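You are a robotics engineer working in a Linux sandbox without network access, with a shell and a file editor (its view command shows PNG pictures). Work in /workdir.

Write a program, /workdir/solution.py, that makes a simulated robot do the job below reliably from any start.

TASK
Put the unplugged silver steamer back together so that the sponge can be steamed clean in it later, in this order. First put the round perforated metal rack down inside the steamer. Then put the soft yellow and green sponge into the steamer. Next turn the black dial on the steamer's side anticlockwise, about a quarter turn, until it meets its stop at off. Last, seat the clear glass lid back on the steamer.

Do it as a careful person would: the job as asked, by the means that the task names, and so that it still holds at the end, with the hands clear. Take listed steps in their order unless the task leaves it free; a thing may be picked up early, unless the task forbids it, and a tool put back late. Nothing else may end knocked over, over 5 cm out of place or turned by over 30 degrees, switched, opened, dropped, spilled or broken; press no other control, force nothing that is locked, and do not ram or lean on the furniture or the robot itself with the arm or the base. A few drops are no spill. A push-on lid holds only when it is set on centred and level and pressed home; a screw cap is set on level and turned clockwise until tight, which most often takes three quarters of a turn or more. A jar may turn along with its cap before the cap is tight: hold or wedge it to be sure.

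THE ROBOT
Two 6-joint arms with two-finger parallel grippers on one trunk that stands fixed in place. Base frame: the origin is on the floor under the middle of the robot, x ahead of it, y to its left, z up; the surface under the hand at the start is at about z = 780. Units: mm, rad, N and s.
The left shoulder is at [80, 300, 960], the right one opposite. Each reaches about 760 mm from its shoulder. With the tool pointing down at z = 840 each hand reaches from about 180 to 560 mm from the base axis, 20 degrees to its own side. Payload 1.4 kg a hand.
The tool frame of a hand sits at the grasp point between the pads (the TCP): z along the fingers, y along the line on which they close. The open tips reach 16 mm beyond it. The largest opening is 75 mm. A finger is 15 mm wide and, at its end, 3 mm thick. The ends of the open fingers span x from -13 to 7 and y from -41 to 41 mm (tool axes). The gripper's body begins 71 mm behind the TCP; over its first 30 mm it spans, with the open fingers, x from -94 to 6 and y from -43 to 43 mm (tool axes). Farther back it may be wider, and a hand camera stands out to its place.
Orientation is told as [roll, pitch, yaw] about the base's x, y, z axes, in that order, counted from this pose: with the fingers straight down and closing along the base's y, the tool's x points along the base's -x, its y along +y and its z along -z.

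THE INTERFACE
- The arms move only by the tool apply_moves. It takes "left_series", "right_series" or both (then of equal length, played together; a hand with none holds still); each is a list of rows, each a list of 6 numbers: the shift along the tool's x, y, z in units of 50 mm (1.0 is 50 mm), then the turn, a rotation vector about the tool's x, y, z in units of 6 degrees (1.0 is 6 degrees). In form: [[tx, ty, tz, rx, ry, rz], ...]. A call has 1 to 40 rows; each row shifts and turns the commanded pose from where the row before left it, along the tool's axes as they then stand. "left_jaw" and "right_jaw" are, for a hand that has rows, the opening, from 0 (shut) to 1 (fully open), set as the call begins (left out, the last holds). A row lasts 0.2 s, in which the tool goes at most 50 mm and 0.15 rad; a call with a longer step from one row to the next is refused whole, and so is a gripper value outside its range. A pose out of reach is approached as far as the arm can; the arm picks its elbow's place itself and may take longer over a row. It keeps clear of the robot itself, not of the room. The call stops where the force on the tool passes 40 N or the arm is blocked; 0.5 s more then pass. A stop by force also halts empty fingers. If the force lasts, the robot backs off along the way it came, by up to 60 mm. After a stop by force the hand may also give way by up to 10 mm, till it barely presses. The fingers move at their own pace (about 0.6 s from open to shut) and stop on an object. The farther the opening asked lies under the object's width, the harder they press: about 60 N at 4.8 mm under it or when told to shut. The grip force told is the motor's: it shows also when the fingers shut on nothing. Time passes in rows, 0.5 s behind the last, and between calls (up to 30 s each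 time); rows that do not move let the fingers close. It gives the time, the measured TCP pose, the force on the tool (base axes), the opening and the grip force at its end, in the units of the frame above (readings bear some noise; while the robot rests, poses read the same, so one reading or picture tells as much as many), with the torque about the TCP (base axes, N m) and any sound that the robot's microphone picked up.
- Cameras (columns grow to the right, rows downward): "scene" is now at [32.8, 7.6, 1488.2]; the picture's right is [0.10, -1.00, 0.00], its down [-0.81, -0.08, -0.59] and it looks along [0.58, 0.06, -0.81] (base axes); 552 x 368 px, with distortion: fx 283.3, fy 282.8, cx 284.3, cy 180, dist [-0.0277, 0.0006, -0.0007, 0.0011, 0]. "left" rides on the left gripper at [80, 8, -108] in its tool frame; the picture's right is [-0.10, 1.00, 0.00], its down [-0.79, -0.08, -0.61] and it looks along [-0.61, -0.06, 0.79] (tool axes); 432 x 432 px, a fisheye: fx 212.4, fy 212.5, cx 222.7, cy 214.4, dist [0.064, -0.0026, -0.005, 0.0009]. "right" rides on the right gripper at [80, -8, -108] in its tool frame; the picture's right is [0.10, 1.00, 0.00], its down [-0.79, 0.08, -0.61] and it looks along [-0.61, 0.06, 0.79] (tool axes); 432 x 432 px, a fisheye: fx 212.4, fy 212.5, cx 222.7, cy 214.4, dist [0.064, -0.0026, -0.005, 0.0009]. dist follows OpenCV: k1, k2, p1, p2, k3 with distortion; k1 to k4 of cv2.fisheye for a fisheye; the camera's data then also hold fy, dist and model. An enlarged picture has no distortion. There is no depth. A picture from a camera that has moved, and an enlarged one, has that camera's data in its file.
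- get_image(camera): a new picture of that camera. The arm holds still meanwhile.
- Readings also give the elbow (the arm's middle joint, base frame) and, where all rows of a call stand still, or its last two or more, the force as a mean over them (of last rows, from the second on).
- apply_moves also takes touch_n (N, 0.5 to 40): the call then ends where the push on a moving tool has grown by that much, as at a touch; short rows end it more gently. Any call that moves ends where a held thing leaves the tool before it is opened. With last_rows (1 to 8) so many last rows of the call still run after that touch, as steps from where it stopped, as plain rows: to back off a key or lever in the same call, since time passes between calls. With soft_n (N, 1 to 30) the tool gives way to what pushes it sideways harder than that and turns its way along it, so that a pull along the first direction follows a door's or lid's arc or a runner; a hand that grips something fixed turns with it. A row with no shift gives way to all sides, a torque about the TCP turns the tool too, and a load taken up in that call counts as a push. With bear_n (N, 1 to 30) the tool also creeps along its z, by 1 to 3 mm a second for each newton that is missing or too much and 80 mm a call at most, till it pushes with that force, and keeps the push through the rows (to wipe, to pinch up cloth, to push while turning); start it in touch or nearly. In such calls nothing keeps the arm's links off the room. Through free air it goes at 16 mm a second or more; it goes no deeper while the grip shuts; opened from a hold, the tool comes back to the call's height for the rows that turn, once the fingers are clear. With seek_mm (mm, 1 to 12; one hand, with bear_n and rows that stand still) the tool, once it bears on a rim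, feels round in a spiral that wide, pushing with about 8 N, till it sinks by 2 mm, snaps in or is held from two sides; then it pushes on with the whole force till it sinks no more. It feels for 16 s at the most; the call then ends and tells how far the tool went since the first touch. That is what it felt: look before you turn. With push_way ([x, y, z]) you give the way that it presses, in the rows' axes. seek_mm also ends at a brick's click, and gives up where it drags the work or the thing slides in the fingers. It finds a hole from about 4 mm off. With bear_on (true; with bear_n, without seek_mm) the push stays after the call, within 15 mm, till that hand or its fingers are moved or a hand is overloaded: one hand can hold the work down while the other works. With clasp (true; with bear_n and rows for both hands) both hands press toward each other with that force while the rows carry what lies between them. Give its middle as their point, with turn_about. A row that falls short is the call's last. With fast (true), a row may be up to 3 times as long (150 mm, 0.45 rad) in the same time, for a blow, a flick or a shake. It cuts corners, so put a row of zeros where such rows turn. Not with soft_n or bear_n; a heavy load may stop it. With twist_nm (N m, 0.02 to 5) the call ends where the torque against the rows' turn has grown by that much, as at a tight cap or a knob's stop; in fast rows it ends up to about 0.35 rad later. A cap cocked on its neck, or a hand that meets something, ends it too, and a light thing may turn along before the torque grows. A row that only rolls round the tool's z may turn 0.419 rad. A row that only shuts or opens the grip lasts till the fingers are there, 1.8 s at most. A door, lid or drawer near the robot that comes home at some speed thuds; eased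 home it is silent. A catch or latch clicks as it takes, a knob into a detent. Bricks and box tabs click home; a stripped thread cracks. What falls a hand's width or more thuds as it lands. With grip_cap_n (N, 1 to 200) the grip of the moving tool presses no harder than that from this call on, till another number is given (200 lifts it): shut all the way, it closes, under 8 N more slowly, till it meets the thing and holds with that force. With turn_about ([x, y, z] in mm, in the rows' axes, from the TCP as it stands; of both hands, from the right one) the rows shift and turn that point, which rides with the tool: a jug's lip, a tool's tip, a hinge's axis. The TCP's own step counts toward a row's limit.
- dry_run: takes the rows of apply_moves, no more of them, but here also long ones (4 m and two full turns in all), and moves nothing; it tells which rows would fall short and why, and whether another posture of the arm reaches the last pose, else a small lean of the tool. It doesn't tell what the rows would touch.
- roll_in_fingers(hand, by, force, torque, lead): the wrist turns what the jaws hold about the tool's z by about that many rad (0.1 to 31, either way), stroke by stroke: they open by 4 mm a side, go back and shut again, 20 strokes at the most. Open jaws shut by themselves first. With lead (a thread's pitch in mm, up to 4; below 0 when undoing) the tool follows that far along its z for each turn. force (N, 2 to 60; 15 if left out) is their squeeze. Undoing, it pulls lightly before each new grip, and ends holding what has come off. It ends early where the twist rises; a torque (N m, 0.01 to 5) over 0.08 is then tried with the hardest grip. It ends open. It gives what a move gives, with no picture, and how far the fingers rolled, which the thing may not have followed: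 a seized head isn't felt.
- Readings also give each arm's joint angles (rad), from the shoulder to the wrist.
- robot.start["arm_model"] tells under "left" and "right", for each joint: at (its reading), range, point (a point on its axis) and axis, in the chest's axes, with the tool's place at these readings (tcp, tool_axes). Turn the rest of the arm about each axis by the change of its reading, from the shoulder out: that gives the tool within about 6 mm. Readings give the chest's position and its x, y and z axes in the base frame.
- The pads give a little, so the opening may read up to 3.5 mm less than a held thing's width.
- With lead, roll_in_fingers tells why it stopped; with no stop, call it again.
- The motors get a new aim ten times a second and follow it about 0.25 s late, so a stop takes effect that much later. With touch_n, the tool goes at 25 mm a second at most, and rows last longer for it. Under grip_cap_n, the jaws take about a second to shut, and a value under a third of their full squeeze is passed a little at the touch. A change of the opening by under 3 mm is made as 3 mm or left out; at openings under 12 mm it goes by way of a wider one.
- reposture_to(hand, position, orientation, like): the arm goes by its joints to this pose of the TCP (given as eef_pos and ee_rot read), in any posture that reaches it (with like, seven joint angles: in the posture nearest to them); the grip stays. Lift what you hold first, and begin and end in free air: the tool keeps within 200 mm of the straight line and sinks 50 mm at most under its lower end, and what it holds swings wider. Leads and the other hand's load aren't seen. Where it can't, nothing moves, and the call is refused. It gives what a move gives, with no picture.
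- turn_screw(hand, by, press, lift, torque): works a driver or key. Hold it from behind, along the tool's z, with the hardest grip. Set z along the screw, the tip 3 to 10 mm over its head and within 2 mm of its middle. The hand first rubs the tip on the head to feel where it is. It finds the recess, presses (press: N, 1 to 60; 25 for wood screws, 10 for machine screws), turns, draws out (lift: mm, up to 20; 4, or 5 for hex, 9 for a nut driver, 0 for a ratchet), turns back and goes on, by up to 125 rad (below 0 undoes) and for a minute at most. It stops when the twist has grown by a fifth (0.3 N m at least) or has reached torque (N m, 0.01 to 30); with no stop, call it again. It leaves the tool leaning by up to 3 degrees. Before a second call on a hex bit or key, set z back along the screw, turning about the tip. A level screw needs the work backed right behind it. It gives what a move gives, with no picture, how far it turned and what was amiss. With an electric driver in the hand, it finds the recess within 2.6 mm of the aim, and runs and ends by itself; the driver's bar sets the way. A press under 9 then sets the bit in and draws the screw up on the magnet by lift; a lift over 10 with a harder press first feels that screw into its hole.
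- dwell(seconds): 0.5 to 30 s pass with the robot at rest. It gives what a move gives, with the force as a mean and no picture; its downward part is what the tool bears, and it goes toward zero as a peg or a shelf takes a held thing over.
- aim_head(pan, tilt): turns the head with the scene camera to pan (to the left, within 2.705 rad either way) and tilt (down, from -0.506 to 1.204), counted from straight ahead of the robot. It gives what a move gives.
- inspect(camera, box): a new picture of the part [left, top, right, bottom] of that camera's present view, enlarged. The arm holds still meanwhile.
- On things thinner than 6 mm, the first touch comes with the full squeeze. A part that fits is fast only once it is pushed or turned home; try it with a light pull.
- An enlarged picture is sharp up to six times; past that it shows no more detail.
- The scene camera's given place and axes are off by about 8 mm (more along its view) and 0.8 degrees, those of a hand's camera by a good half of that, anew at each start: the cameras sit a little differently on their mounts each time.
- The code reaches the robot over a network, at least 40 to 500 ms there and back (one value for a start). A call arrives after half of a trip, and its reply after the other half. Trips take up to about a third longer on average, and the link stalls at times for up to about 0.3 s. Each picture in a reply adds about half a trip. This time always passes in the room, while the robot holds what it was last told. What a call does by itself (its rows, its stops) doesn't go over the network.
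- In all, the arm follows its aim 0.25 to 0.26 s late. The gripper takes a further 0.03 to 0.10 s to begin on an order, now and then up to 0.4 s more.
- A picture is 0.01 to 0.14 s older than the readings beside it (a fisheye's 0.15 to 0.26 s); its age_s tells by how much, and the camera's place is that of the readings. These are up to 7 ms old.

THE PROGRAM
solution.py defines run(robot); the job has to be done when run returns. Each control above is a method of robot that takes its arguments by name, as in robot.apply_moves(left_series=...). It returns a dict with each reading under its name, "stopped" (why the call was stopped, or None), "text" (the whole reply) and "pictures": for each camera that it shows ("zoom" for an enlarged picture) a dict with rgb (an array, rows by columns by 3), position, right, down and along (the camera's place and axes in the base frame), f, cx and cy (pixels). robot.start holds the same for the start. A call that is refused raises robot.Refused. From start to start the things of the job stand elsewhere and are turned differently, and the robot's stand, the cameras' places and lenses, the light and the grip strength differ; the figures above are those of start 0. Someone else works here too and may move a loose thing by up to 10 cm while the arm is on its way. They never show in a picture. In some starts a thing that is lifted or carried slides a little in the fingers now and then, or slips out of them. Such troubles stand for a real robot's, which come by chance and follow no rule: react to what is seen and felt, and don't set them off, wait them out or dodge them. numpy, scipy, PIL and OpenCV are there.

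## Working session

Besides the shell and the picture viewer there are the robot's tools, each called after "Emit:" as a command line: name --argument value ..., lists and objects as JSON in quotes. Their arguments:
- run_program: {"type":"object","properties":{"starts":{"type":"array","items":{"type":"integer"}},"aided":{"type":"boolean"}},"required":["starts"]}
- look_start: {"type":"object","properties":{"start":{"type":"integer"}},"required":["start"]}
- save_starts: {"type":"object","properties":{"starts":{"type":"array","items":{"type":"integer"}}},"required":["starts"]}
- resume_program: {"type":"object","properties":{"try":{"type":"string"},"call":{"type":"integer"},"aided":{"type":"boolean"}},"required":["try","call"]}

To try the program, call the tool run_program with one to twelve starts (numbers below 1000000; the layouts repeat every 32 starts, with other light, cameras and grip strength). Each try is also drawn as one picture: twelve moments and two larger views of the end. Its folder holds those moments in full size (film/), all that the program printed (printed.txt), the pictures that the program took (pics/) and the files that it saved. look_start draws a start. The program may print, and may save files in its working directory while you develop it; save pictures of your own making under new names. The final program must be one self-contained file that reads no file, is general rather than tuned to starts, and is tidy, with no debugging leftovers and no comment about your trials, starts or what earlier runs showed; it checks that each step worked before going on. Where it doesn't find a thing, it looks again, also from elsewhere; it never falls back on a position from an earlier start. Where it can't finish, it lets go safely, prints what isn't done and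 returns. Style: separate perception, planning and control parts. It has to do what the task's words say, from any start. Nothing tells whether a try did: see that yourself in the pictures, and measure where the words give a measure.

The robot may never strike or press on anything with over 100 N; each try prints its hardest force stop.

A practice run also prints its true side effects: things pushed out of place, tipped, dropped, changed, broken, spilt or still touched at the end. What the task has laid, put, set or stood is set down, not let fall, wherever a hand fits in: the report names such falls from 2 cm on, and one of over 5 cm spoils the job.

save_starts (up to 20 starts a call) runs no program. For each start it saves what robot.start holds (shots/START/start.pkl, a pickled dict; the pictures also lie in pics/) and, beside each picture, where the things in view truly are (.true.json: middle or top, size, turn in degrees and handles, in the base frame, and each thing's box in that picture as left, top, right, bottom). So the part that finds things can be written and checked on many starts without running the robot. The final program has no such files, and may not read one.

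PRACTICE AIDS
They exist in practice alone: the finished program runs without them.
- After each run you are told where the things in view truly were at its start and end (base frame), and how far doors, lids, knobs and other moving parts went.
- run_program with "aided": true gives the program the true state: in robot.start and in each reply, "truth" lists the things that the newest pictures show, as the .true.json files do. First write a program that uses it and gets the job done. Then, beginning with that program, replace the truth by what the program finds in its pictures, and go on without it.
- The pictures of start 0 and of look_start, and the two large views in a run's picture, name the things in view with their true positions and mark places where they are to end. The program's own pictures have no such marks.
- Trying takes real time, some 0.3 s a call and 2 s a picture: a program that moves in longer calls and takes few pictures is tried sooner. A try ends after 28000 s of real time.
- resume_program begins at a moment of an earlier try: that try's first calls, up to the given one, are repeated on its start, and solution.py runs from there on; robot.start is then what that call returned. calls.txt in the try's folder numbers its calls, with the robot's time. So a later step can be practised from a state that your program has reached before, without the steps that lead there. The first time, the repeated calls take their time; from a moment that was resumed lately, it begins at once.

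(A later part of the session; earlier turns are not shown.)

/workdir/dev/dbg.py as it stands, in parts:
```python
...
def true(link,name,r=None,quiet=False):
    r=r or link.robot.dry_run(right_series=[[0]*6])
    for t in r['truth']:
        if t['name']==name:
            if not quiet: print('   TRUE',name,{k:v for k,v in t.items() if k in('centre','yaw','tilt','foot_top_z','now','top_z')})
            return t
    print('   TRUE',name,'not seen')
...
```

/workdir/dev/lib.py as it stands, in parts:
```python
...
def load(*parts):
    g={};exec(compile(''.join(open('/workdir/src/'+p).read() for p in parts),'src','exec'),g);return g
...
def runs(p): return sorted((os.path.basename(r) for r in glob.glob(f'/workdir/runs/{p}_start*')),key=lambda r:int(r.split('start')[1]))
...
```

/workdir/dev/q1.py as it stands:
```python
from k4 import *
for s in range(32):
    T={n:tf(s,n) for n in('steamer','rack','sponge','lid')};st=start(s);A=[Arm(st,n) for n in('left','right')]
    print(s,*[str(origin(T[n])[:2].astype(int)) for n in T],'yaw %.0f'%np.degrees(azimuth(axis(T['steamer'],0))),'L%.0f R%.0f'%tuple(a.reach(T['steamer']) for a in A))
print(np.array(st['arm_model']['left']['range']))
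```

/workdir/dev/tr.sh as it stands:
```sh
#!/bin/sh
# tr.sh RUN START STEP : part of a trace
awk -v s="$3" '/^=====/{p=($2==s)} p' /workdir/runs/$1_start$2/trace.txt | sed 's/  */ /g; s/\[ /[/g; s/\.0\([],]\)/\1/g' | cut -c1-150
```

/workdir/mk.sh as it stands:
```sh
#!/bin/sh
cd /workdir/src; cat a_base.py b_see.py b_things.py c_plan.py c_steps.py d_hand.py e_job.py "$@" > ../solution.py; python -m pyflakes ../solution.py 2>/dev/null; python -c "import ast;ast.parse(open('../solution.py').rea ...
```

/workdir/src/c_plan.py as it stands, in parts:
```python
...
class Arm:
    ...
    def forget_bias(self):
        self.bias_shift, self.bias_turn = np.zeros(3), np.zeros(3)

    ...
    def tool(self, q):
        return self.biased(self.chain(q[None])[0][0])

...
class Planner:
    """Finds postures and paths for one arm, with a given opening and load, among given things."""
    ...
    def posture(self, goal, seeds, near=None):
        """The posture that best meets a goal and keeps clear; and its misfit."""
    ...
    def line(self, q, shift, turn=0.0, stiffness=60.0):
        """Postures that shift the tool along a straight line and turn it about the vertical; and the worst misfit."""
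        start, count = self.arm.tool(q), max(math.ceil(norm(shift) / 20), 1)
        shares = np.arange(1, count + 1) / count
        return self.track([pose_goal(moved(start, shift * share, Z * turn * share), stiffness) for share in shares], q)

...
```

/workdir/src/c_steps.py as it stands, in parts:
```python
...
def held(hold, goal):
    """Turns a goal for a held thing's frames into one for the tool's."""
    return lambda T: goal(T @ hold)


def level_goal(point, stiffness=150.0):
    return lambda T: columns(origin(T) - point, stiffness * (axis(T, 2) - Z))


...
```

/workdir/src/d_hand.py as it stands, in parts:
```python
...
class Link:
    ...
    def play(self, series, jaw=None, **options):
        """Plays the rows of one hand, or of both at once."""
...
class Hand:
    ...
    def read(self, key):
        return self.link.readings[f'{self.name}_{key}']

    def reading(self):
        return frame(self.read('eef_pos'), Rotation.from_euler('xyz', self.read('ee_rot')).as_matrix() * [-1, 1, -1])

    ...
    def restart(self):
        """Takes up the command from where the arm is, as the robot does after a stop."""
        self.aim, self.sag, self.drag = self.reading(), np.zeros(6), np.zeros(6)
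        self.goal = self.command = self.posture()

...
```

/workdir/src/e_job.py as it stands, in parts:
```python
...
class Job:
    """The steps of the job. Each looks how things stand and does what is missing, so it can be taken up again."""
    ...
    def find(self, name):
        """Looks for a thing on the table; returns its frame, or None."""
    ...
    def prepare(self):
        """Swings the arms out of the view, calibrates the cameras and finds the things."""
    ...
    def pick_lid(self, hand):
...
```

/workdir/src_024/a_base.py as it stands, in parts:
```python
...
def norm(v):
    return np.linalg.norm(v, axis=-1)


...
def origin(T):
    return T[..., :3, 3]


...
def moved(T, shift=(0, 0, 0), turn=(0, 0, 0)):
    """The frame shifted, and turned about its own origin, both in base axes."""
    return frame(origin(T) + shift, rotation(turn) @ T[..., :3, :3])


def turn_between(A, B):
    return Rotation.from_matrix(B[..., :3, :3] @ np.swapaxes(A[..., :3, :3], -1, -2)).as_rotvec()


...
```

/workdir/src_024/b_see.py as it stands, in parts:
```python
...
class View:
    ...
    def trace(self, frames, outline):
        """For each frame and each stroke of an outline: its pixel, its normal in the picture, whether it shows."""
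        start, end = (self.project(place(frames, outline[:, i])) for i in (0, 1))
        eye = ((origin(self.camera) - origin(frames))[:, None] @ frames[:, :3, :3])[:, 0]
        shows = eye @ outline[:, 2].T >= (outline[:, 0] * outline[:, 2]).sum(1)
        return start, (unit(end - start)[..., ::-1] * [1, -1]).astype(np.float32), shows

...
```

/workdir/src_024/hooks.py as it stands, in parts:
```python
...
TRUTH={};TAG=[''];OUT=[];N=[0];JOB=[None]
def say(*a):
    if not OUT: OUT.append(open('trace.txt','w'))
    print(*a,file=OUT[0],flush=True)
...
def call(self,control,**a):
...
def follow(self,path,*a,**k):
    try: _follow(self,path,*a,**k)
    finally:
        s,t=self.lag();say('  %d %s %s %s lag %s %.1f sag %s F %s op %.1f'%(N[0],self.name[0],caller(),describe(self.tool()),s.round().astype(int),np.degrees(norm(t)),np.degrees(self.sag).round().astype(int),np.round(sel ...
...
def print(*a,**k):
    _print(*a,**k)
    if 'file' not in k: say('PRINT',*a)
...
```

```bash
cd /workdir; cat > dev/pl.py <<'EOF'
from lib import *
import re
for r in runs(sys.argv[1]):
    S=None;o=[]
    for l in open(f'/workdir/runs/{r}/trace.txt'):
        if l.startswith('====='): o.append('|'+l.split()[1][-4:])
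        m=re.match(r'\s+TRUE steamer c \[(\S+), (\S+), (\S+)\] y (\S+) t (\S+)',l)
        if m: S='%s,%s'%(m[1],m[2])
        m=re.match(r'\s+PLUG c \[(\S+), (\S+), (\S+)\] y (\S+) t (\S+)',l)
        if m: o.append((S,'%s,%s,%s y%.0f t%s'%(m[1],m[2],m[3],float(m[4]),m[5])))
    out=[];last=None
    for x in o:
        if isinstance(x,str): out.append(x);continue
        k=x[1].split();v=np.array([float(k[1][1:]),float(k[2][1:])])
        if last is None or np.abs(v-last).max()>7 or x is [y for y in o if not isinstance(y,str)][-1]: out.append('(%s)%s'%x);last=v
    print(r[9:],*out)
EOF
cd dev; python pl.py 025; python q1.py | tail -7
```

```text
32 |pare |rack (607.0,17.0)821.0,-80.0,801.0 y90 t2 (576.0,13.0)821.0,-79.0,801.0 y101 t5 (542.0,6.0)822.0,-74.0,801.0 y116 t11 (513.0,2.0)818.0,-68.0,801.0 y128 t12 |onge |amer |dial (610.0,21.0)814.0,-64.0,801.0 y90 t3 |_lid
34 |pare |rack (503.0,7.0)816.0,-79.0,801.0 y136 t4 |onge |amer (585.0,-3.0)817.0,-76.0,801.0 y121 t4 (608.0,-8.0)818.0,-75.0,801.0 y112 t4 (627.0,-10.0)818.0,-74.0,801.0 y109 t5 |dial |_lid
43 |pare |rack (581.0,-26.0)820.0,-80.0,801.0 y90 t0 (494.0,0.0)816.0,-82.0,801.0 y121 t1 |onge |amer (575.0,-24.0)820.0,-79.0,801.0 y106 t5 (584.0,-24.0)820.0,-79.0,801.0 y105 t5 |dial |_lid
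49 |pare |rack (488.0,-10.0)814.0,-84.0,801.0 y128 t2 |onge |amer (573.0,10.0)817.0,-81.0,801.0 y113 t4 (603.0,15.0)819.0,-80.0,801.0 y102 t8 |dial |_lid
53 |pare |rack (491.0,-4.0)767.0,-80.0,801.0 y120 t3 |onge |amer |dial |_lid
55 |pare |rack (492.0,2.0)765.0,-33.0,801.0 y127 t2 |onge |amer |dial |_lid |away
61 |pare |rack (653.0,100.0)821.0,20.0,801.0 y89 t3 (574.0,63.0)818.0,20.0,801.0 y106 t2 (545.0,47.0)816.0,18.0,801.0 y120 t0 (517.0,31.0)815.0,15.0,801.0 y133 t3 (492.0,16.0)813.0,13.0,801.0 y145 t3 |onge |amer (625.0,81.0)816.0,13.0,801.0 y111 t7 (634.0,93.0)816.0,13.0,801.0 y108 t7 |dial |_lid
62 |pare |rack (510.0,-8.0)816.0,-81.0,801.0 y134 t3 |onge |amer |dial |_lid
[[-2.6  3. ]
 [-1.5  2.1]
 [ 0.   0. ]
 [ 0.   3.1]
 [-1.5  1.5]
 [ 0.   3.1]
 [-2.1  2.1]]
```

View /workdir/runs/025_start55/film.png

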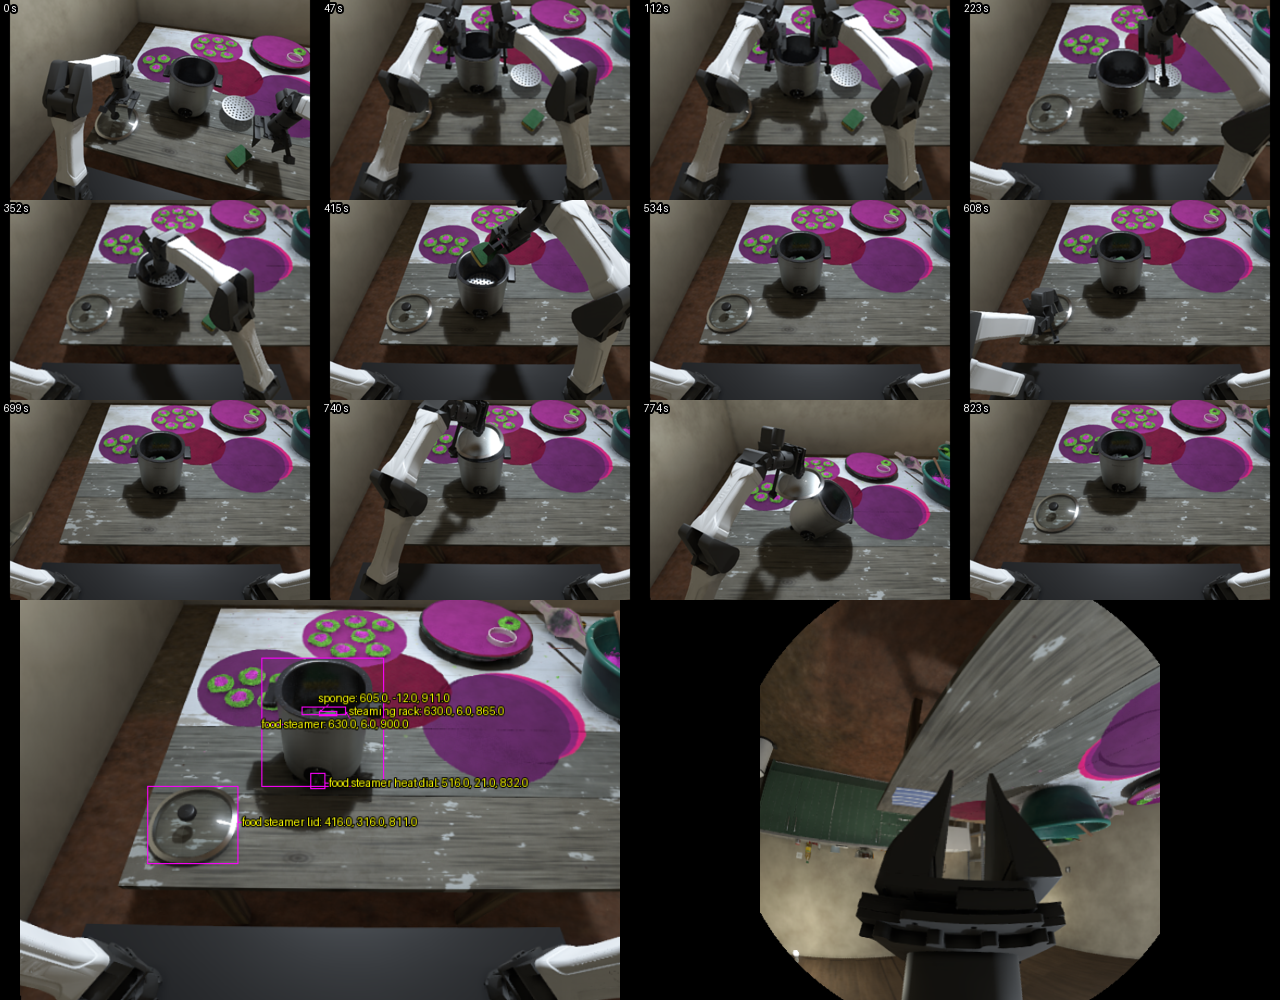

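```bash
cd /workdir/dev; sh tr.sh 025 55 return_steamer | grep -E "both|PLUG|TRUE steamer|!!|jaw grip" | cut -c1-100; sh tr.sh 025 32 return_steamer | grep -E "l both|PLUG|TRUE steamer|!!|jaw grip" | cut -c1-100; python - <<'EOF'
import json,glob
for f in sorted(glob.glob('/workdir/shots/*/pics/000_*.true.json')):
    for t in json.load(open(f))['things']:
        if 'plug' in t['name'] or 'cord' in t['name']: print(f.split('/')[3],t)
EOF
```

```text
 212 l jaw grip<grasp_rim [497 102 1010][0 53 0] op 17.4
 213 r jaw grip<grasp_rim [496 -95 1010][2 52 0] op 16.1
 TRUE steamer c [490, 3, 900] y -94.0 t 0
 214 l both [495 101 1013][-1 55 1] lag [2 1 12] 3 V 4.0 err 39 Fz -5 op 16.9
 214 r both [494 -95 1012][3 53 0] lag [2 -1 13] 2 V 4.0 err 36 Fz -10 op 15.9
 TRUE steamer c [488, 2, 901] y -94.0 t 1
 215 l both [494 102 1014][-1 55 1] lag [3 0 11] 3 V 5.2 err 46 Fz -5 op 16.9
 215 r both [493 -96 1012][3 54 0] lag [3 0 13] 2 V 5.3 err 43 Fz -13 op 15.9
 TRUE steamer c [486, 2, 902] y -94.0 t 1
 216 l both [493 102 1015][-2 56 1] lag [3 0 10] 4 V 6.4 err 53 Fz -8 op 16.9
 216 r both [492 -96 1013][3 54 0] lag [4 0 12] 2 V 6.6 err 50 Fz -12 op 15.9
 TRUE steamer c [485, 1, 904] y -94.0 t 1
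 217 l both [493 101 1017][-2 56 1] lag [3 1 8] 3 V 7.4 err 58 Fz -8 op 16.9
 217 r both [492 -96 1016][3 54 0] lag [4 0 9] 2 V 7.8 err 54 Fz -11 op 15.9
 TRUE steamer c [486, 1, 904] y -94.0 t 1
 218 l both [493 101 1018][-2 55 1] lag [3 1 7] 3 V 8.3 err 63 Fz -5 op 16.9
 218 r both [492 -96 1016][3 54 0] lag [4 0 9] 2 V 8.7 err 59 Fz -12 op 15.9
 TRUE steamer c [512, 3, 909] y -94.0 t 0
 219 l both [516 105 1022][-1 54 1] lag [6 1 3] 3 V 8.3 err 59 Fz -17 op 16.9
 219 r both [516 -94 1021][3 52 0] lag [7 2 4] 2 V 8.7 err 55 Fz -14 op 15.9
 TRUE steamer c [539, 6, 910] y -93.0 t 2
 220 l both [540 109 1024][-1 54 1] lag [7 2 1] 3 V 8.6 err 62 Fz -13 op 16.9
 220 r both [543 -91 1022][4 51 -1] lag [8 3 3] 2 V 9.2 err 60 Fz -14 op 15.9
 TRUE steamer c [566, 9, 908] y -92.0 t 4
 221 l both [563 112 1024][0 53 1] lag [10 4 1] 3 V 8.7 err 66 Fz -14 op 16.9
 221 r both [569 -88 1020][5 49 0] lag [10 4 4] 3 V 9.4 err 67 Fz -8 op 15.9
 TRUE steamer c [593, 12, 907] y -91.0 t 5
 222 l both [587 115 1025][0 52 0] lag [12 5 0] 3 V 8.8 err 69 Fz -9 op 16.9
 222 r both [595 -84 1020][6 45 1] lag [9 3 3] 2 V 9.8 err 76 Fz -11 op 15.9
 TRUE steamer c [609, 14, 907] y -90.0 t 4
 223 l both [605 119 1025][0 51 -1] lag [18 6 -1] 4 V 8.9 err 74 Fz -13 op 16.9
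 223 r both [618 -79 1021][8 41 3] lag [13 2 0] 3 V 9.4 err 80 Fz -15 op 16.1
 TRUE steamer c [611, 14, 907] y -90.0 t 5
 224 l both [607 118 1027][0 51 -1] lag [16 7 -2] 3 V 8.6 err 72 Fz -13 op 16.9
 224 r both [619 -79 1022][8 40 3] lag [12 3 -1] 2 V 8.6 err 77 Fz -5 op 16.1
 TRUE steamer c [620, 11, 900] y -91.0 t 0
 225 l both [622 115 1015][0 48 -3] lag [2 9 -7] 1 V 8.4 err 16 Fz 6 op 17.2
 225 r both [632 -82 1012][7 38 4] lag [-2 6 -6] 3 V 8.1 err 14 Fz 6 op 15.9
 226 l both [621 113 1016][0 48 -2] lag [0 2 0] 0 V 8.4 err 6 Fz -4 op 17.2
 226 r both [632 -84 1011][7 38 4] lag [0 3 2] 0 V 8.1 err 6 Fz 3 op 15.9
 141 l jaw grip<grasp_rim [492 96 1011][-2 53 -1] op 15.5
 142 r jaw grip<grasp_rim [491 -96 1006][1 54 0] op 17.1
 TRUE steamer c [499, -1, 900] y -5.0 t 0
 143 l both [487 95 1013][-4 55 -1] lag [5 0 13] 3 V 4.0 err 36 Fz -5 op 15.0
 144 l both [487 95 1014][-4 55 -1] lag [6 1 13] 3 V 5.3 err 44 Fz -7 op 14.8
 TRUE steamer c [497, -1, 901] y -5.0 t 0
 145 l both [486 95 1014][-4 55 -1] lag [7 1 13] 3 V 6.6 err 51 Fz -13 op 14.8
 TRUE steamer c [496, -1, 901] y -5.0 t 0
 146 l both [485 95 1015][-4 55 -1] lag [7 1 12] 3 V 7.9 err 58 Fz -13 op 14.8
 TRUE steamer c [497, -1, 904] y -5.0 t 0
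 147 l both [486 95 1018][-4 55 -1] lag [6 0 8] 3 V 9.1 err 62 Fz -8 op 14.8
 TRUE steamer c [521, 5, 911] y -5.0 t 2
 148 l both [507 101 1025][-4 54 -1] lag [11 -1 2] 3 V 9.1 err 58 Fz -14 op 14.8
 TRUE steamer c [547, 9, 910] y -5.0 t 3
 149 l both [532 104 1025][-5 52 -1] lag [13 0 1] 3 V 9.3 err 61 Fz -8 op 14.8
 TRUE steamer c [571, 12, 907] y -5.0 t 4
 150 l both [555 107 1022][-6 51 -2] lag [15 2 4] 3 V 9.4 err 69 Fz -14 op 14.7
 TRUE steamer c [596, 18, 908] y -5.0 t 5
 151 l both [577 113 1022][-7 47 -3] lag [18 1 3] 3 V 9.7 err 78 Fz -7 op 14.8
 TRUE steamer c [598, 19, 908] y -5.0 t 5
 152 l both [579 113 1022][-7 47 -3] lag [16 0 2] 3 V 9.1 err 77 Fz -4 op 14.8
 TRUE steamer c [605, 21, 903] y -5.0 t 2
 153 l both [588 116 1012][-6 46 -4] lag [7 -3 -3] 1 V 8.6 err 13 Fz -2 op 14.8
 TRUE steamer c [605, 21, 902] y -5.0 t 2
 154 l both [589 116 1012][-6 46 -4] lag [0 0 0] 0 V 8.6 err 7 Fz 3 op 14.8
 TRUE steamer c [607, 21, 902] y -5.0 t 1
 TRUE steamer c [608, 21, 901] y -5.0 t 1
 TRUE steamer c [610, 21, 900] y -5.0 t 0
1 {'name': 'food steamer cord', 'centre': [617.0, -12.0, 788.0], 'corners': [[429.0, 58.0, 810.0], [768.0, -127.0, 809.0], [780.0, -117.0, 798.0], [438.0, 79.0, 794.0]], 'top_z': 810.0, 'box': [61, 214, 110, 327]}
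1 {'name': 'food steamer plug', 'centre': [723.0, -130.0, 801.0], 'size': [36.0, 40.0, 43.0], 'yaw': 91.0, 'tilt': 7, 'foot_top_z': [778.0, 825.0], 'box': [74, 303, 96, 326]}
1 {'name': 'food steamer cord', 'centre': [617.0, -12.0, 788.0], 'corners': [[429.0, 58.0, 810.0], [768.0, -127.0, 809.0], [780.0, -117.0, 798.0], [438.0, 79.0, 794.0]], 'top_z': 810.0, 'box': [358, 279, 369, 286]}
1 {'name': 'food steamer plug', 'centre': [723.0, -130.0, 801.0], 'size': [36.0, 40.0, 43.0], 'yaw': 91.0, 'tilt': 7, 'foot_top_z': [778.0, 825.0]}
1 {'name': 'food steamer cord', 'centre': [617.0, -12.0, 788.0], 'corners': [[429.0, 58.0, 810.0], [768.0, -127.0, 809.0], [780.0, -117.0, 798.0], [438.0, 79.0, 794.0]], 'top_z': 810.0, 'box': [253, 76, 319, 172]}
1 {'name': 'food steamer plug', 'centre': [723.0, -130.0, 801.0], 'size': [36.0, 40.0, 43.0], 'yaw': 91.0, 'tilt': 7, 'foot_top_z': [778.0, 825.0], 'box': [314, 79, 326, 87]}
10 {'name': 'food steamer cord', 'centre': [729.0, 53.0, 792.0], 'corners': [[558.0, 70.0, 810.0], [822.0, -77.0, 814.0], [844.0, -35.0, 797.0], [619.0, 124.0, 783.0]], 'top_z': 814.0, 'box': [89, 329, 114, 340]}
10 {'name': 'food steamer plug', 'centre': [771.0, -80.0, 801.0], 'size': [36.0, 40.0, 43.0], 'yaw': 90.0, 'tilt': 2, 'foot_top_z': [779.0, 824.0], 'box': [72, 312, 94, 334]}
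10 {'name': 'food steamer cord', 'centre': [729.0, 53.0, 792.0], 'corners': [[558.0, 70.0, 810.0], [822.0, -77.0, 814.0], [844.0, -35.0, 797.0], [619.0, 124.0, 783.0]], 'top_z': 814.0, 'box': [311, 319, 324, 326]}
10 {'name': 'food steamer plug', 'centre': [771.0, -80.0, 801.0], 'size': [36.0, 40.0, 43.0], 'yaw': 90.0, 'tilt': 2, 'foot_top_z': [779.0, 824.0]}
10 {'name': 'food steamer cord', 'centre': [729.0, 53.0, 792.0], 'corners': [[558.0, 70.0, 810.0], [822.0, -77.0, 814.0], [844.0, -35.0, 797.0], [619.0, 124.0, 783.0]], 'top_z': 814.0, 'box': [296, 131, 308, 166]}
10 {'name': 'food steamer plug', 'centre': [771.0, -80.0, 801.0], 'size': [36.0, 40.0, 43.0], 'yaw': 90.0, 'tilt': 2, 'foot_top_z': [779.0, 824.0]}
15 {'name': 'food steamer plug', 'centre': [770.0, -80.0, 801.0], 'size': [36.0, 40.0, 43.0], 'yaw': 90.0, 'tilt': 0, 'foot_top_z': [780.0, 823.0]}
15 {'name': 'food steamer plug', 'centre': [770.0, -80.0, 801.0], 'size': [36.0, 40.0, 43.0], 'yaw': 90.0, 'tilt': 0, 'foot_top_z': [780.0, 823.0], 'box': [318, 321, 327, 331]}
15 {'name': 'food steamer plug', 'centre': [770.0, -80.0, 801.0], 'size': [36.0, 40.0, 43.0], 'yaw': 90.0, 'tilt': 0, 'foot_top_z': [780.0, 823.0]}
22 {'name': 'food steamer cord', 'centre': [737.0, 61.0, 792.0], 'corners': [[574.0, 86.0, 810.0], [814.0, -79.0, 815.0], [845.0, -34.0, 799.0], [633.0, 141.0, 783.0]], 'top_z': 815.0, 'box': [103, 324, 138, 340]}
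22 {'name': 'food steamer cord', 'centre': [737.0, 61.0, 792.0], 'corners': [[574.0, 86.0, 810.0], [814.0, -79.0, 815.0], [845.0, -34.0, 799.0], [633.0, 141.0, 783.0]], 'top_z': 815.0}
22 {'name': 'food steamer cord', 'centre': [737.0, 61.0, 792.0], 'corners': [[574.0, 86.0, 810.0], [814.0, -79.0, 815.0], [845.0, -34.0, 799.0], [633.0, 141.0, 783.0]], 'top_z': 815.0, 'box': [251, 162, 261, 195]}
25 {'name': 'food steamer cord', 'centre': [715.0, 27.0, 793.0], 'corners': [[602.0, 0.0, 810.0], [723.0, -79.0, 813.0], [792.0, -1.0, 793.0], [682.0, 114.0, 785.0]], 'top_z': 814.0, 'box': [83, 313, 111, 321]}
25 {'name': 'food steamer cord', 'centre': [715.0, 27.0, 793.0], 'corners': [[602.0, 0.0, 810.0], [723.0, -79.0, 813.0], [792.0, -1.0, 793.0], [682.0, 114.0, 785.0]], 'top_z': 814.0, 'box': [368, 300, 408, 322]}
25 {'name': 'food steamer cord', 'centre': [715.0, 27.0, 793.0], 'corners': [[602.0, 0.0, 810.0], [723.0, -79.0, 813.0], [792.0, -1.0, 793.0], [682.0, 114.0, 785.0]], 'top_z': 814.0}
26 {'name': 'food steamer cord', 'centre': [717.0, 47.0, 791.0], 'corners': [[534.0, 66.0, 810.0], [822.0, -77.0, 814.0], [842.0, -41.0, 798.0], [589.0, 110.0, 785.0]], 'top_z': 814.0, 'box': [85, 251, 119, 328]}
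26 {'name': 'food steamer plug', 'centre': [771.0, -80.0, 801.0], 'size': [36.0, 40.0, 43.0], 'yaw': 90.0, 'tilt': 2, 'foot_top_z': [779.0, 824.0], 'box': [75, 300, 96, 321]}
26 {'name': 'food steamer cord', 'centre': [717.0, 47.0, 791.0], 'corners': [[534.0, 66.0, 810.0], [822.0, -77.0, 814.0], [842.0, -41.0, 798.0], [589.0, 110.0, 785.0]], 'top_z': 814.0, 'box': [333, 310, 346, 317]}
26 {'name': 'food steamer plug', 'centre': [771.0, -80.0, 801.0], 'size': [36.0, 40.0, 43.0], 'yaw': 90.0, 'tilt': 2, 'foot_top_z': [779.0, 824.0]}
26 {'name': 'food steamer cord', 'centre': [717.0, 47.0, 791.0], 'corners': [[534.0, 66.0, 810.0], [822.0, -77.0, 814.0], [842.0, -41.0, 798.0], [589.0, 110.0, 785.0]], 'top_z': 814.0, 'box': [281, 132, 283, 153]}
26 {'name': 'food steamer plug', 'centre': [771.0, -80.0, 801.0], 'size': [36.0, 40.0, 43.0], 'yaw': 90.0, 'tilt': 2, 'foot_top_z': [779.0, 824.0]}
27 {'name': 'food steamer plug', 'centre': [721.0, -30.0, 801.0], 'size': [36.0, 40.0, 43.0], 'yaw': 89.0, 'tilt': 3, 'foot_top_z': [779.0, 824.0]}
27 {'name': 'food steamer cord', 'centre': [765.0, 77.0, 793.0], 'corners': [[652.0, 50.0, 810.0], [773.0, -29.0, 813.0], [842.0, 49.0, 793.0], [732.0, 164.0, 785.0]], 'top_z': 814.0, 'box': [162, 308, 175, 322]}
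27 {'name': 'food steamer plug', 'centre': [721.0, -30.0, 801.0], 'size': [36.0, 40.0, 43.0], 'yaw': 89.0, 'tilt': 3, 'foot_top_z': [779.0, 824.0], 'box': [323, 315, 345, 334]}
27 {'name': 'food steamer cord', 'centre': [765.0, 77.0, 793.0], 'corners': [[652.0, 50.0, 810.0], [773.0, -29.0, 813.0], [842.0, 49.0, 793.0], [732.0, 164.0, 785.0]], 'top_z': 814.0, 'box': [320, 323, 365, 341]}
27 {'name': 'food steamer plug', 'centre': [721.0, -30.0, 801.0], 'size': [36.0, 40.0, 43.0], 'yaw': 89.0, 'tilt': 3, 'foot_top_z': [779.0, 824.0]}
27 {'name': 'food steamer cord', 'centre': [765.0, 77.0, 793.0], 'corners': [[652.0, 50.0, 810.0], [773.0, -29.0, 813.0], [842.0, 49.0, 793.0], [732.0, 164.0, 785.0]], 'top_z': 814.0}
3 {'name': 'food steamer cord', 'centre': [715.0, 27.0, 793.0], 'corners': [[602.0, 0.0, 810.0], [723.0, -79.0, 813.0], [792.0, -1.0, 793.0], [682.0, 114.0, 785.0]], 'top_z': 814.0, 'box': [99, 316, 120, 322]}
3 {'name': 'food steamer cord', 'centre': [715.0, 27.0, 793.0], 'corners': [[602.0, 0.0, 810.0], [723.0, -79.0, 813.0], [792.0, -1.0, 793.0], [682.0, 114.0, 785.0]], 'top_z': 814.0, 'box': [319, 311, 345, 321]}
3 {'name': 'food steamer cord', 'centre': [715.0, 27.0, 793.0], 'corners': [[602.0, 0.0, 810.0], [723.0, -79.0, 813.0], [792.0, -1.0, 793.0], [682.0, 114.0, 785.0]], 'top_z': 814.0}
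5 {'name': 'food steamer cord', 'centre': [696.0, 100.0, 789.0], 'corners': [[512.0, 147.0, 810.0], [819.0, -28.0, 808.0], [838.0, -7.0, 794.0], [538.0, 178.0, 788.0]], 'top_z': 810.0, 'box': [107, 326, 124, 335]}
5 {'name': 'food steamer cord', 'centre': [696.0, 100.0, 789.0], 'corners': [[512.0, 147.0, 810.0], [819.0, -28.0, 808.0], [838.0, -7.0, 794.0], [538.0, 178.0, 788.0]], 'top_z': 810.0, 'box': [336, 298, 391, 329]}
5 {'name': 'food steamer cord', 'centre': [696.0, 100.0, 789.0], 'corners': [[512.0, 147.0, 810.0], [819.0, -28.0, 808.0], [838.0, -7.0, 794.0], [538.0, 178.0, 788.0]], 'top_z': 810.0}
6 {'name': 'food steamer plug', 'centre': [720.0, -80.0, 801.0], 'size': [36.0, 40.0, 43.0], 'yaw': 90.0, 'tilt': 0, 'foot_top_z': [780.0, 823.0], 'box': [79, 296, 96, 318]}
6 {'name': 'food steamer plug', 'centre': [720.0, -80.0, 801.0], 'size': [36.0, 40.0, 43.0], 'yaw': 90.0, 'tilt': 0, 'foot_top_z': [780.0, 823.0]}
6 {'name': 'food steamer plug', 'centre': [720.0, -80.0, 801.0], 'size': [36.0, 40.0, 43.0], 'yaw': 90.0, 'tilt': 0, 'foot_top_z': [780.0, 823.0]}
7 {'name': 'food steamer cord', 'centre': [624.0, -18.0, 789.0], 'corners': [[433.0, 25.0, 810.0], [774.0, -126.0, 809.0], [782.0, -108.0, 793.0], [445.0, 51.0, 792.0]], 'top_z': 811.0, 'box': [37, 207, 96, 322]}
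7 {'name': 'food steamer cord', 'centre': [624.0, -18.0, 789.0], 'corners': [[433.0, 25.0, 810.0], [774.0, -126.0, 809.0], [782.0, -108.0, 793.0], [445.0, 51.0, 792.0]], 'top_z': 811.0, 'box': [371, 292, 430, 333]}
7 {'name': 'food steamer cord', 'centre': [624.0, -18.0, 789.0], 'corners': [[433.0, 25.0, 810.0], [774.0, -126.0, 809.0], [782.0, -108.0, 793.0], [445.0, 51.0, 792.0]], 'top_z': 811.0, 'box': [274, 73, 332, 155]}
9 {'name': 'food steamer cord', 'centre': [704.0, 78.0, 792.0], 'corners': [[552.0, 134.0, 810.0], [751.0, -80.0, 812.0], [796.0, -41.0, 801.0], [614.0, 179.0, 784.0]], 'top_z': 815.0, 'box': [171, 275, 181, 306]}
9 {'name': 'food steamer cord', 'centre': [704.0, 78.0, 792.0], 'corners': [[552.0, 134.0, 810.0], [751.0, -80.0, 812.0], [796.0, -41.0, 801.0], [614.0, 179.0, 784.0]], 'top_z': 815.0, 'box': [340, 304, 361, 312]}
9 {'name': 'food steamer cord', 'centre': [704.0, 78.0, 792.0], 'corners': [[552.0, 134.0, 810.0], [751.0, -80.0, 812.0], [796.0, -41.0, 801.0], [614.0, 179.0, 784.0]], 'top_z': 815.0, 'box': [233, 176, 239, 191]}
```

```bash
cd /workdir; cat > src/x6.py <<'EOF'
def run(robot):
    job=JOB[0]=Job(robot);job.prepare();S=job.find('steamer')
    hand=job.hands[0];job.pick_lid(hand);hand.arm.forget_bias()
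    def show(tag):
        job.link.call('get_image',camera='left')
        say('X',tag,origin(hand.reading()).round(),'err',origin(hand.aim-hand.reading()).round(),'%.1f'%np.degrees(norm(turn_between(hand.aim,hand.reading()))),'q',np.degrees(hand.posture())[1:4].round(),'true',(np.array(TRUTH['lid']['centre'])-origin(hand.reading())).round())
    def sync():
        r=job.link.call('reposture_to',hand='left',position=list(np.add(hand.read('eef_pos'),[-30,0,30])),orientation=list(hand.read('ee_rot')),like=hand.read('joint angles'))
    hand.follow(hand.line(Z*(1000-origin(hand.tool())[2])),20.)
    for x in(560,640,700,730,760):
        P=Planner(hand.arm,{},45)
        q=P.posture(held(hand.load[1],level_goal(np.array([x,310,960.]))),hand.goal)[0]
        hand.sag=np.zeros(6)
        try:
            hand.follow([q],20.);show('at')
            for i in range(2): hand.follow(hand.line(Z*12),15.);show('up')
            hand.link.play({hand:np.zeros((10,6))});show('zero')
        except Trouble as e:
            show('STOP '+str(e)[19:70]);A=moved(hand.reading(),[-30,0,30]);sync();hand.restart();hand.aim=A;show('sync')
    A=moved(hand.reading(),[-30,0,30]);sync();hand.restart();hand.aim=A;show('sync')
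    hand.link.play({hand:np.zeros((3,6))});show('zero')
EOF
./mk.sh hooks.py x6.py
```

```text
(no output)
```

Emit:
run_program --starts '[55]' --aided true

```text
start 55: the program ran to its end; ended at 95 s after 69 calls; force stops 0; side effects: steamer lid is still touched; picture: runs/028_start55/film.png
truly, at the start (base frame, mm): steaming rack middle [616.0, -226.0, 810.0], turned 169.0 degrees; food steamer middle [626.0, 26.0, 900.0], turned -91.0 degrees; sponge middle [374.0, -233.0, 796.0]; food steamer heat dial middle [511.0, 28.0, 832.0], turned to 120.0 degrees (shut 210.0, open 0.0); food steamer lid middle [416.0, 350.0, 811.0], turned -2.0 degrees; net mat middle [747.0, -492.0, 782.0], its own corners [[898.0, -630.0, 783.0], [901.0, -357.0, 781.0], [612.0, -339.0, 781.0], [593.0, -627.0, 782.0]], 100% lying open
truly, at the end (base frame, mm): steaming rack middle [616.0, -226.0, 810.0], turned 169.0 degrees; food steamer middle [626.0, 26.0, 900.0], turned -91.0 degrees; sponge middle [374.0, -233.0, 796.0]; food steamer heat dial middle [511.0, 28.0, 832.0], turned to 120.0 degrees (shut 210.0, open 0.0); food steamer lid middle [632.0, 309.0, 891.0], turned -47.0 degrees; raw flower cracker middle [878.0, 270.0, 786.0]; raw flower cracker middle [859.0, 178.0, 786.0]; food steamer cord middle [818.0, 70.0, 791.0]; raw flower cracker middle [949.0, 352.0, 785.0]; net mat middle [950.0, 225.0, 781.0], its own corners [[1100.0, 87.0, 781.0], [1088.0, 375.0, 781.0], [801.0, 362.0, 781.0], [812.0, 75.0, 781.0]], 100% lying open; raw flower cracker middle [979.0, 257.0, 786.0]; raw flower cracker middle [958.0, 148.0, 786.0]
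truly, parts that move: food steamer heat dial turns from 210 (shut) to 0 (open) degrees: 120 at the start, 120 to 120 on the way, 120 at the end
```

```bash
cd /workdir; grep -E "^X" runs/028_start55/trace.txt | sed 's/  */ /g; s/\[ /[/g; s/\.\([] ]\)/\1/g' | cut -c1-150
```

```text
X at [549 311 989] err [13 2 28] 5.2 q [14 102 11] true [2 2 -47]
X up [547 311 995] err [12 2 39] 6.9 q [14 100 14] true [2 2 -48]
X up [548 311 1006] err [10 2 40] 6.8 q [14 98 16] true [3 2 -48]
X zero [548 311 1007] err [10 2 40] 6.6 q [14 98 16] true [3 2 -48]
X at [628 310 985] err [14 3 31] 5.7 q [30 81 15] true [2 1 -48]
X up [628 310 994] err [11 3 40] 6.8 q [30 78 18] true [2 1 -48]
X up [627 311 1001] err [11 3 46] 7.4 q [30 77 19] true [2 1 -50]
X zero [628 311 1002] err [11 3 46] 7.4 q [30 77 19] true [2 1 -50]
X at [686 311 979] err [13 3 34] 5.7 q [44 59 21] true [-0 -0 -49]
X up [688 312 996] err [12 2 34] 6.1 q [44 56 24] true [0 -0 -50]
X up [688 312 1001] err [11 2 43] 6.9 q [44 54 26] true [-0 0 -51]
X zero [688 312 1001] err [11 2 43] 6.9 q [44 54 26] true [-0 0 -51]
X at [718 312 979] err [11 1 35] 5.8 q [55 40 29] true [-7 -0 -53]
X up [719 313 986] err [11 1 41] 6.6 q [55 38 31] true [-10 -1 -54]
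X up [719 313 1006] err [9 1 33] 5.7 q [55 35 32] true [-10 -1 -55]
X zero [720 313 1006] err [9 1 33] 5.7 q [55 35 32] true [-10 0 -55]
X at [742 313 970] err [11 1 43] 6.9 q [60 34 27] true [-13 -1 -57]
X up [742 312 976] err [9 2 60] 8.5 q [60 34 26] true [-12 -0 -59]
X STOP stopped in row 5 (left hand): the arm was blocked; [729 312 956] err [0 0 0] 0.0 q [60 35 30] true [-15 -1 -53]
X sync [684 312 938] err [14 0 48] 8.0 q [52 50 32] true [6 -1 -18]
X sync [642 312 934] err [12 0 33] 5.9 q [45 59 35] true [8 -2 -12]
X zero [642 311 933] err [12 1 35] 6.0 q [45 60 34] true [-10 -2 -42]
```

```bash
cd /workdir/dev; sh tr.sh 025 55 put_lid | sed -n '60,140p' | grep -E "TRUE (steamer|dial)|go<seat|PLUG" | cut -c1-110; ls ../runs/025_start55/film
```

```text
 306 l go<seat_lid [611 9 1130][-30 24 4] lag [1 -3 22] 3.6 sag [0 0 0 0 0 0] F [-2 2 -5] op 41.9
 316 l go<seat_lid [614 7 1140][-30 22 4] lag [-2 0 11] 1.3 sag [0 0 0 0 0 0] F [-12 6 -11] op 41.9
 TRUE steamer c [620, 10, 900] y -91.0 t 0
 TRUE steamer c [608, -60, 927] y -93.0 t 30
 TRUE dial c [503, -16, 858] n 210.0
 TRUE steamer c [608, -62, 927] y -94.0 t 30
 TRUE dial c [504, -14, 858] n 210.0
 325 l go<seat_lid [633 45 1189][-22 15 6] lag [-22 -39 -37] 10.0 sag [0 0 0 0 0 0] F [7 2 7] op 41.9
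 TRUE steamer c [608, -62, 927] y -95.0 t 31
 TRUE steamer c [600, -88, 930] y -93.0 t 41
 TRUE dial c [500, -27, 865] n 210.0
 TRUE steamer c [602, -81, 929] y -94.0 t 38
 TRUE dial c [501, -23, 863] n 210.0
 TRUE steamer c [603, -80, 929] y -94.0 t 37
 TRUE steamer c [600, -89, 930] y -93.0 t 41
 TRUE dial c [500, -28, 865] n 210.0
 TRUE steamer c [601, -87, 930] y -94.0 t 40
 TRUE dial c [500, -27, 865] n 210.0
00_0s.png
01_47s.png
02_112s.png
03_223s.png
04_352s.png
05_415s.png
06_534s.png
07_608s.png
08_699s.png
09_740s.png
10_774s.png
11_823s.png
```

```bash
cd /workdir/dev; python - <<'EOF'
import cv2,glob
f=sorted(glob.glob('/workdir/runs/025_start55/film/*'))
print(f[9:11]);a=cv2.imread([x for x in f if '774' in x or '10' in x.split('/')[-1][:3]][0]);cv2.imwrite('v.png',a);print(a.shape)
EOF
```

```text
['/workdir/runs/025_start55/film/09_740s.png', '/workdir/runs/025_start55/film/10_774s.png']
(400, 640, 3)
```

View /workdir/dev/v.png

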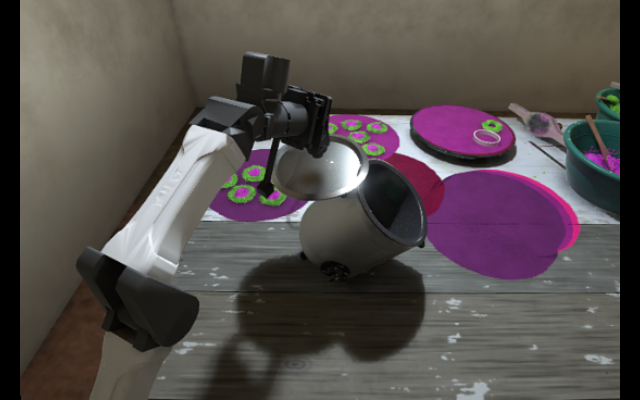

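```bash
cd /workdir/dev; sh tr.sh 025 32 put_rack | grep -B7 -A1 "!! 44" | cut -c1-130; grep "!! 44" ../runs/025_start32/trace.txt | cut -c1-300; echo; sh tr.sh 025 32 turn_dial | head -24 | cut -c1-125; echo; sh tr.sh 025 62 put_rack | sed -n '/rack_inside/,$p' | grep -v "fit steamer" | cut -c1-125
```

```text
 TRUE dial c [491, -114, 834] n 120.0
 PLUG c [817, -67, 801] y 130.0 t 12
 42 l jaw let_go<release_rim [495 100 1012][1 50 2] op 51.7
 TRUE steamer c [504, 1, 901] y -6.0 t 0
 43 l leave<release_rim [451 100 1096][0 49 2] lag [0 0 4] 0.3 sag [0 0 0 0 0 0] F [1 0 -2] op 51.7
 TRUE steamer c [503, 0, 900] y -6.0 t 0
 TRUE dial c [491, -115, 832] n 120.0
 !! 44 None [('right hand out of reach, approached as far as the arm can', "row 1 (row 1: the arm can't take that pose from this p
 44 r jaw let_go<release_rim [496 -96 1003][4 51 0] op 51.7
   !! 44 None [('right hand out of reach, approached as far as the arm can', "row 1 (row 1: the arm can't take that pose from this posture; short by 0.0 mm and 0.052 rad)")]

===== turn_dial
 164 fit steamer measure<find 0.64 [597.1 20.4 1020.2] yaw 84 tilt 0.4 high 67 off [-3. -4. 0.] [0. -0. 84.]
 plan_dial 55
 plan_dial 15
 165 r go<read_dial [577 -152 895][81 41 -1] lag [0 3 -3] 0.6 sag [0 0 0 0 0 0] F [0 -1 1] op 24.1
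 PLUG c [814, -64, 801] y 90.0 t 3
 dial_turn 0.68 turn -2
 plan_dial 15
 168 r go<twist [579 -157 870][80 7 89] lag [-1 2 -1] 0.7 sag [0 0 0 0 0 0] F [2 -1 0] op 24.1
 171 fit dial sight<twist 0.59 [603.6 -96.6 829.9] yaw -3 tilt 89.4 high 87 off [19. -3. -2.] [-1. -5. 3.]
 plan_dial 14
 172 r twist<turn_dial [582 -141 837][82 8 89] lag [-1 2 -3] 0.4 sag [0 0 0 0 0 0] F [-7 2 3] op 24.1
 173 r settle<twist [580 -140 832][82 8 90] lag [0 0 2] 0.1 sag [0 0 0 0 0 0] F [2 -2 1] op 24.1
 175 fit dial sight<twist 0.61 [589.6 -93.8 833.9] yaw -6 tilt 90.7 high 84 off [5. 0. 2.] [1. 5. -0.]
 plan_dial 15
 176 r twist<turn_dial [580 -131 828][81 8 90] lag [2 1 5] 0.7 sag [0 0 0 0 0 0] F [-4 0 0] op 24.1
 177 r settle<twist [583 -129 835][81 8 90] lag [-2 -1 -1] 0.3 sag [0 0 0 0 0 0] F [5 -1 -2] op 24.1
 178 r settle<twist [580 -130 831][82 8 90] lag [2 0 2] 0.3 sag [0 0 0 0 0 0] F [3 0 -2] op 24.1
 179 r settle<twist [583 -130 838][82 8 90] lag [-2 0 -4] 0.2 sag [0 0 0 0 0 0] F [-1 0 0] op 24.1
 TRUE dial c [600, -94, 832] n 121.1
 180 r twist<turn_dial [585 -111 838][83 8 90] lag [-2 1 -4] 0.6 sag [0 0 0 0 0 0] F [9 -1 0] op 24.3
 181 r settle<twist [583 -110 838][83 7 90] lag [0 0 -4] 1.1 sag [0 0 0 0 0 0] F [0 0 1] op 24.2
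 TRUE dial c [600, -94, 832] n 123.3
 182 r jaw grip<twist [582 -110 838][83 7 89] op 21.2

 rack_inside 0.78 [501.6 -13.8 893.7] yaw 24 tilt 44.6 high -45 rel [16.3 -22.3 -147.6]
 plan_rack_press 17 [538 -55 925][-6 65 -86]
 plan_rack_press 0 [534 -42 910][26 75 -102]
 82 l go<rest [235 627 1010][62 60 0] lag [-1 0 0] 0.5 sag [0 0 0 0 0 0] F [1 2 0] op 0.0
 83 r go<look_inside [460 2 1067][-5 64 -163] lag [0 -1 1] 0.5 sag [0 0 0 0 0 0] F [1 0 0] op 0.0
 rack_inside 0.81 [504.2 -10.5 893. ] yaw 28 tilt 44.9 high -39 rel [20.5 -17.4 -148.2]
 plan_rack_press 0 [535 -42 910][27 74 -104]
 87 r go<level_rack [510 -23 1078][39 56 -88] lag [0 -2 0] 0.5 sag [0 0 0 0 0 0] F [-4 -2 -4] op 0.0
 plan_rack_press -0 [537 -41 910][9 80 -136]
 89 r level_rack<put_rack [530 -34 962][44 74 -93] lag [-1 -3 -3] 0.7 sag [0 0 0 0 0 0] F [-10 -7 -4] op 0.0
 TRUE rack c [515, -11, 867] y 59.0 t 5
 90 r level_rack<put_rack [536 -38 912][11 80 -134] lag [0 -3 -3] 0.5 sag [0 0 0 0 0 0] F [1 0 1] op 0.0
 TRUE rack c [513, -9, 865] y 59.0 t 0
 91 r level_rack<put_rack [537 -41 907][7 81 -138] lag [0 0 0] 0.5 sag [0 0 1 0 0 0] F [4 5 3] op 0.0
 92 r leave<level_rack [506 -16 1072][39 58 -88] lag [0 -2 3] 0.4 sag [0 0 0 0 0 0] F [7 4 4] op 0.0
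 93 r go<look_inside [460 4 1061][-5 64 -162] lag [0 -2 4] 0.5 sag [0 0 0 0 0 0] F [2 1 2] op 0.0
 rack_inside 0.93 [502.1 -5.6 893.6] yaw 18 tilt 2.0 high 114 rel [1.5 1.8 -156.4]
 97 r go<rest [235 -625 1009][-61 60 1] lag [-2 -1 1] 0.5 sag [0 0 0 0 0 0] F [0 1 -1] op 0.0
```

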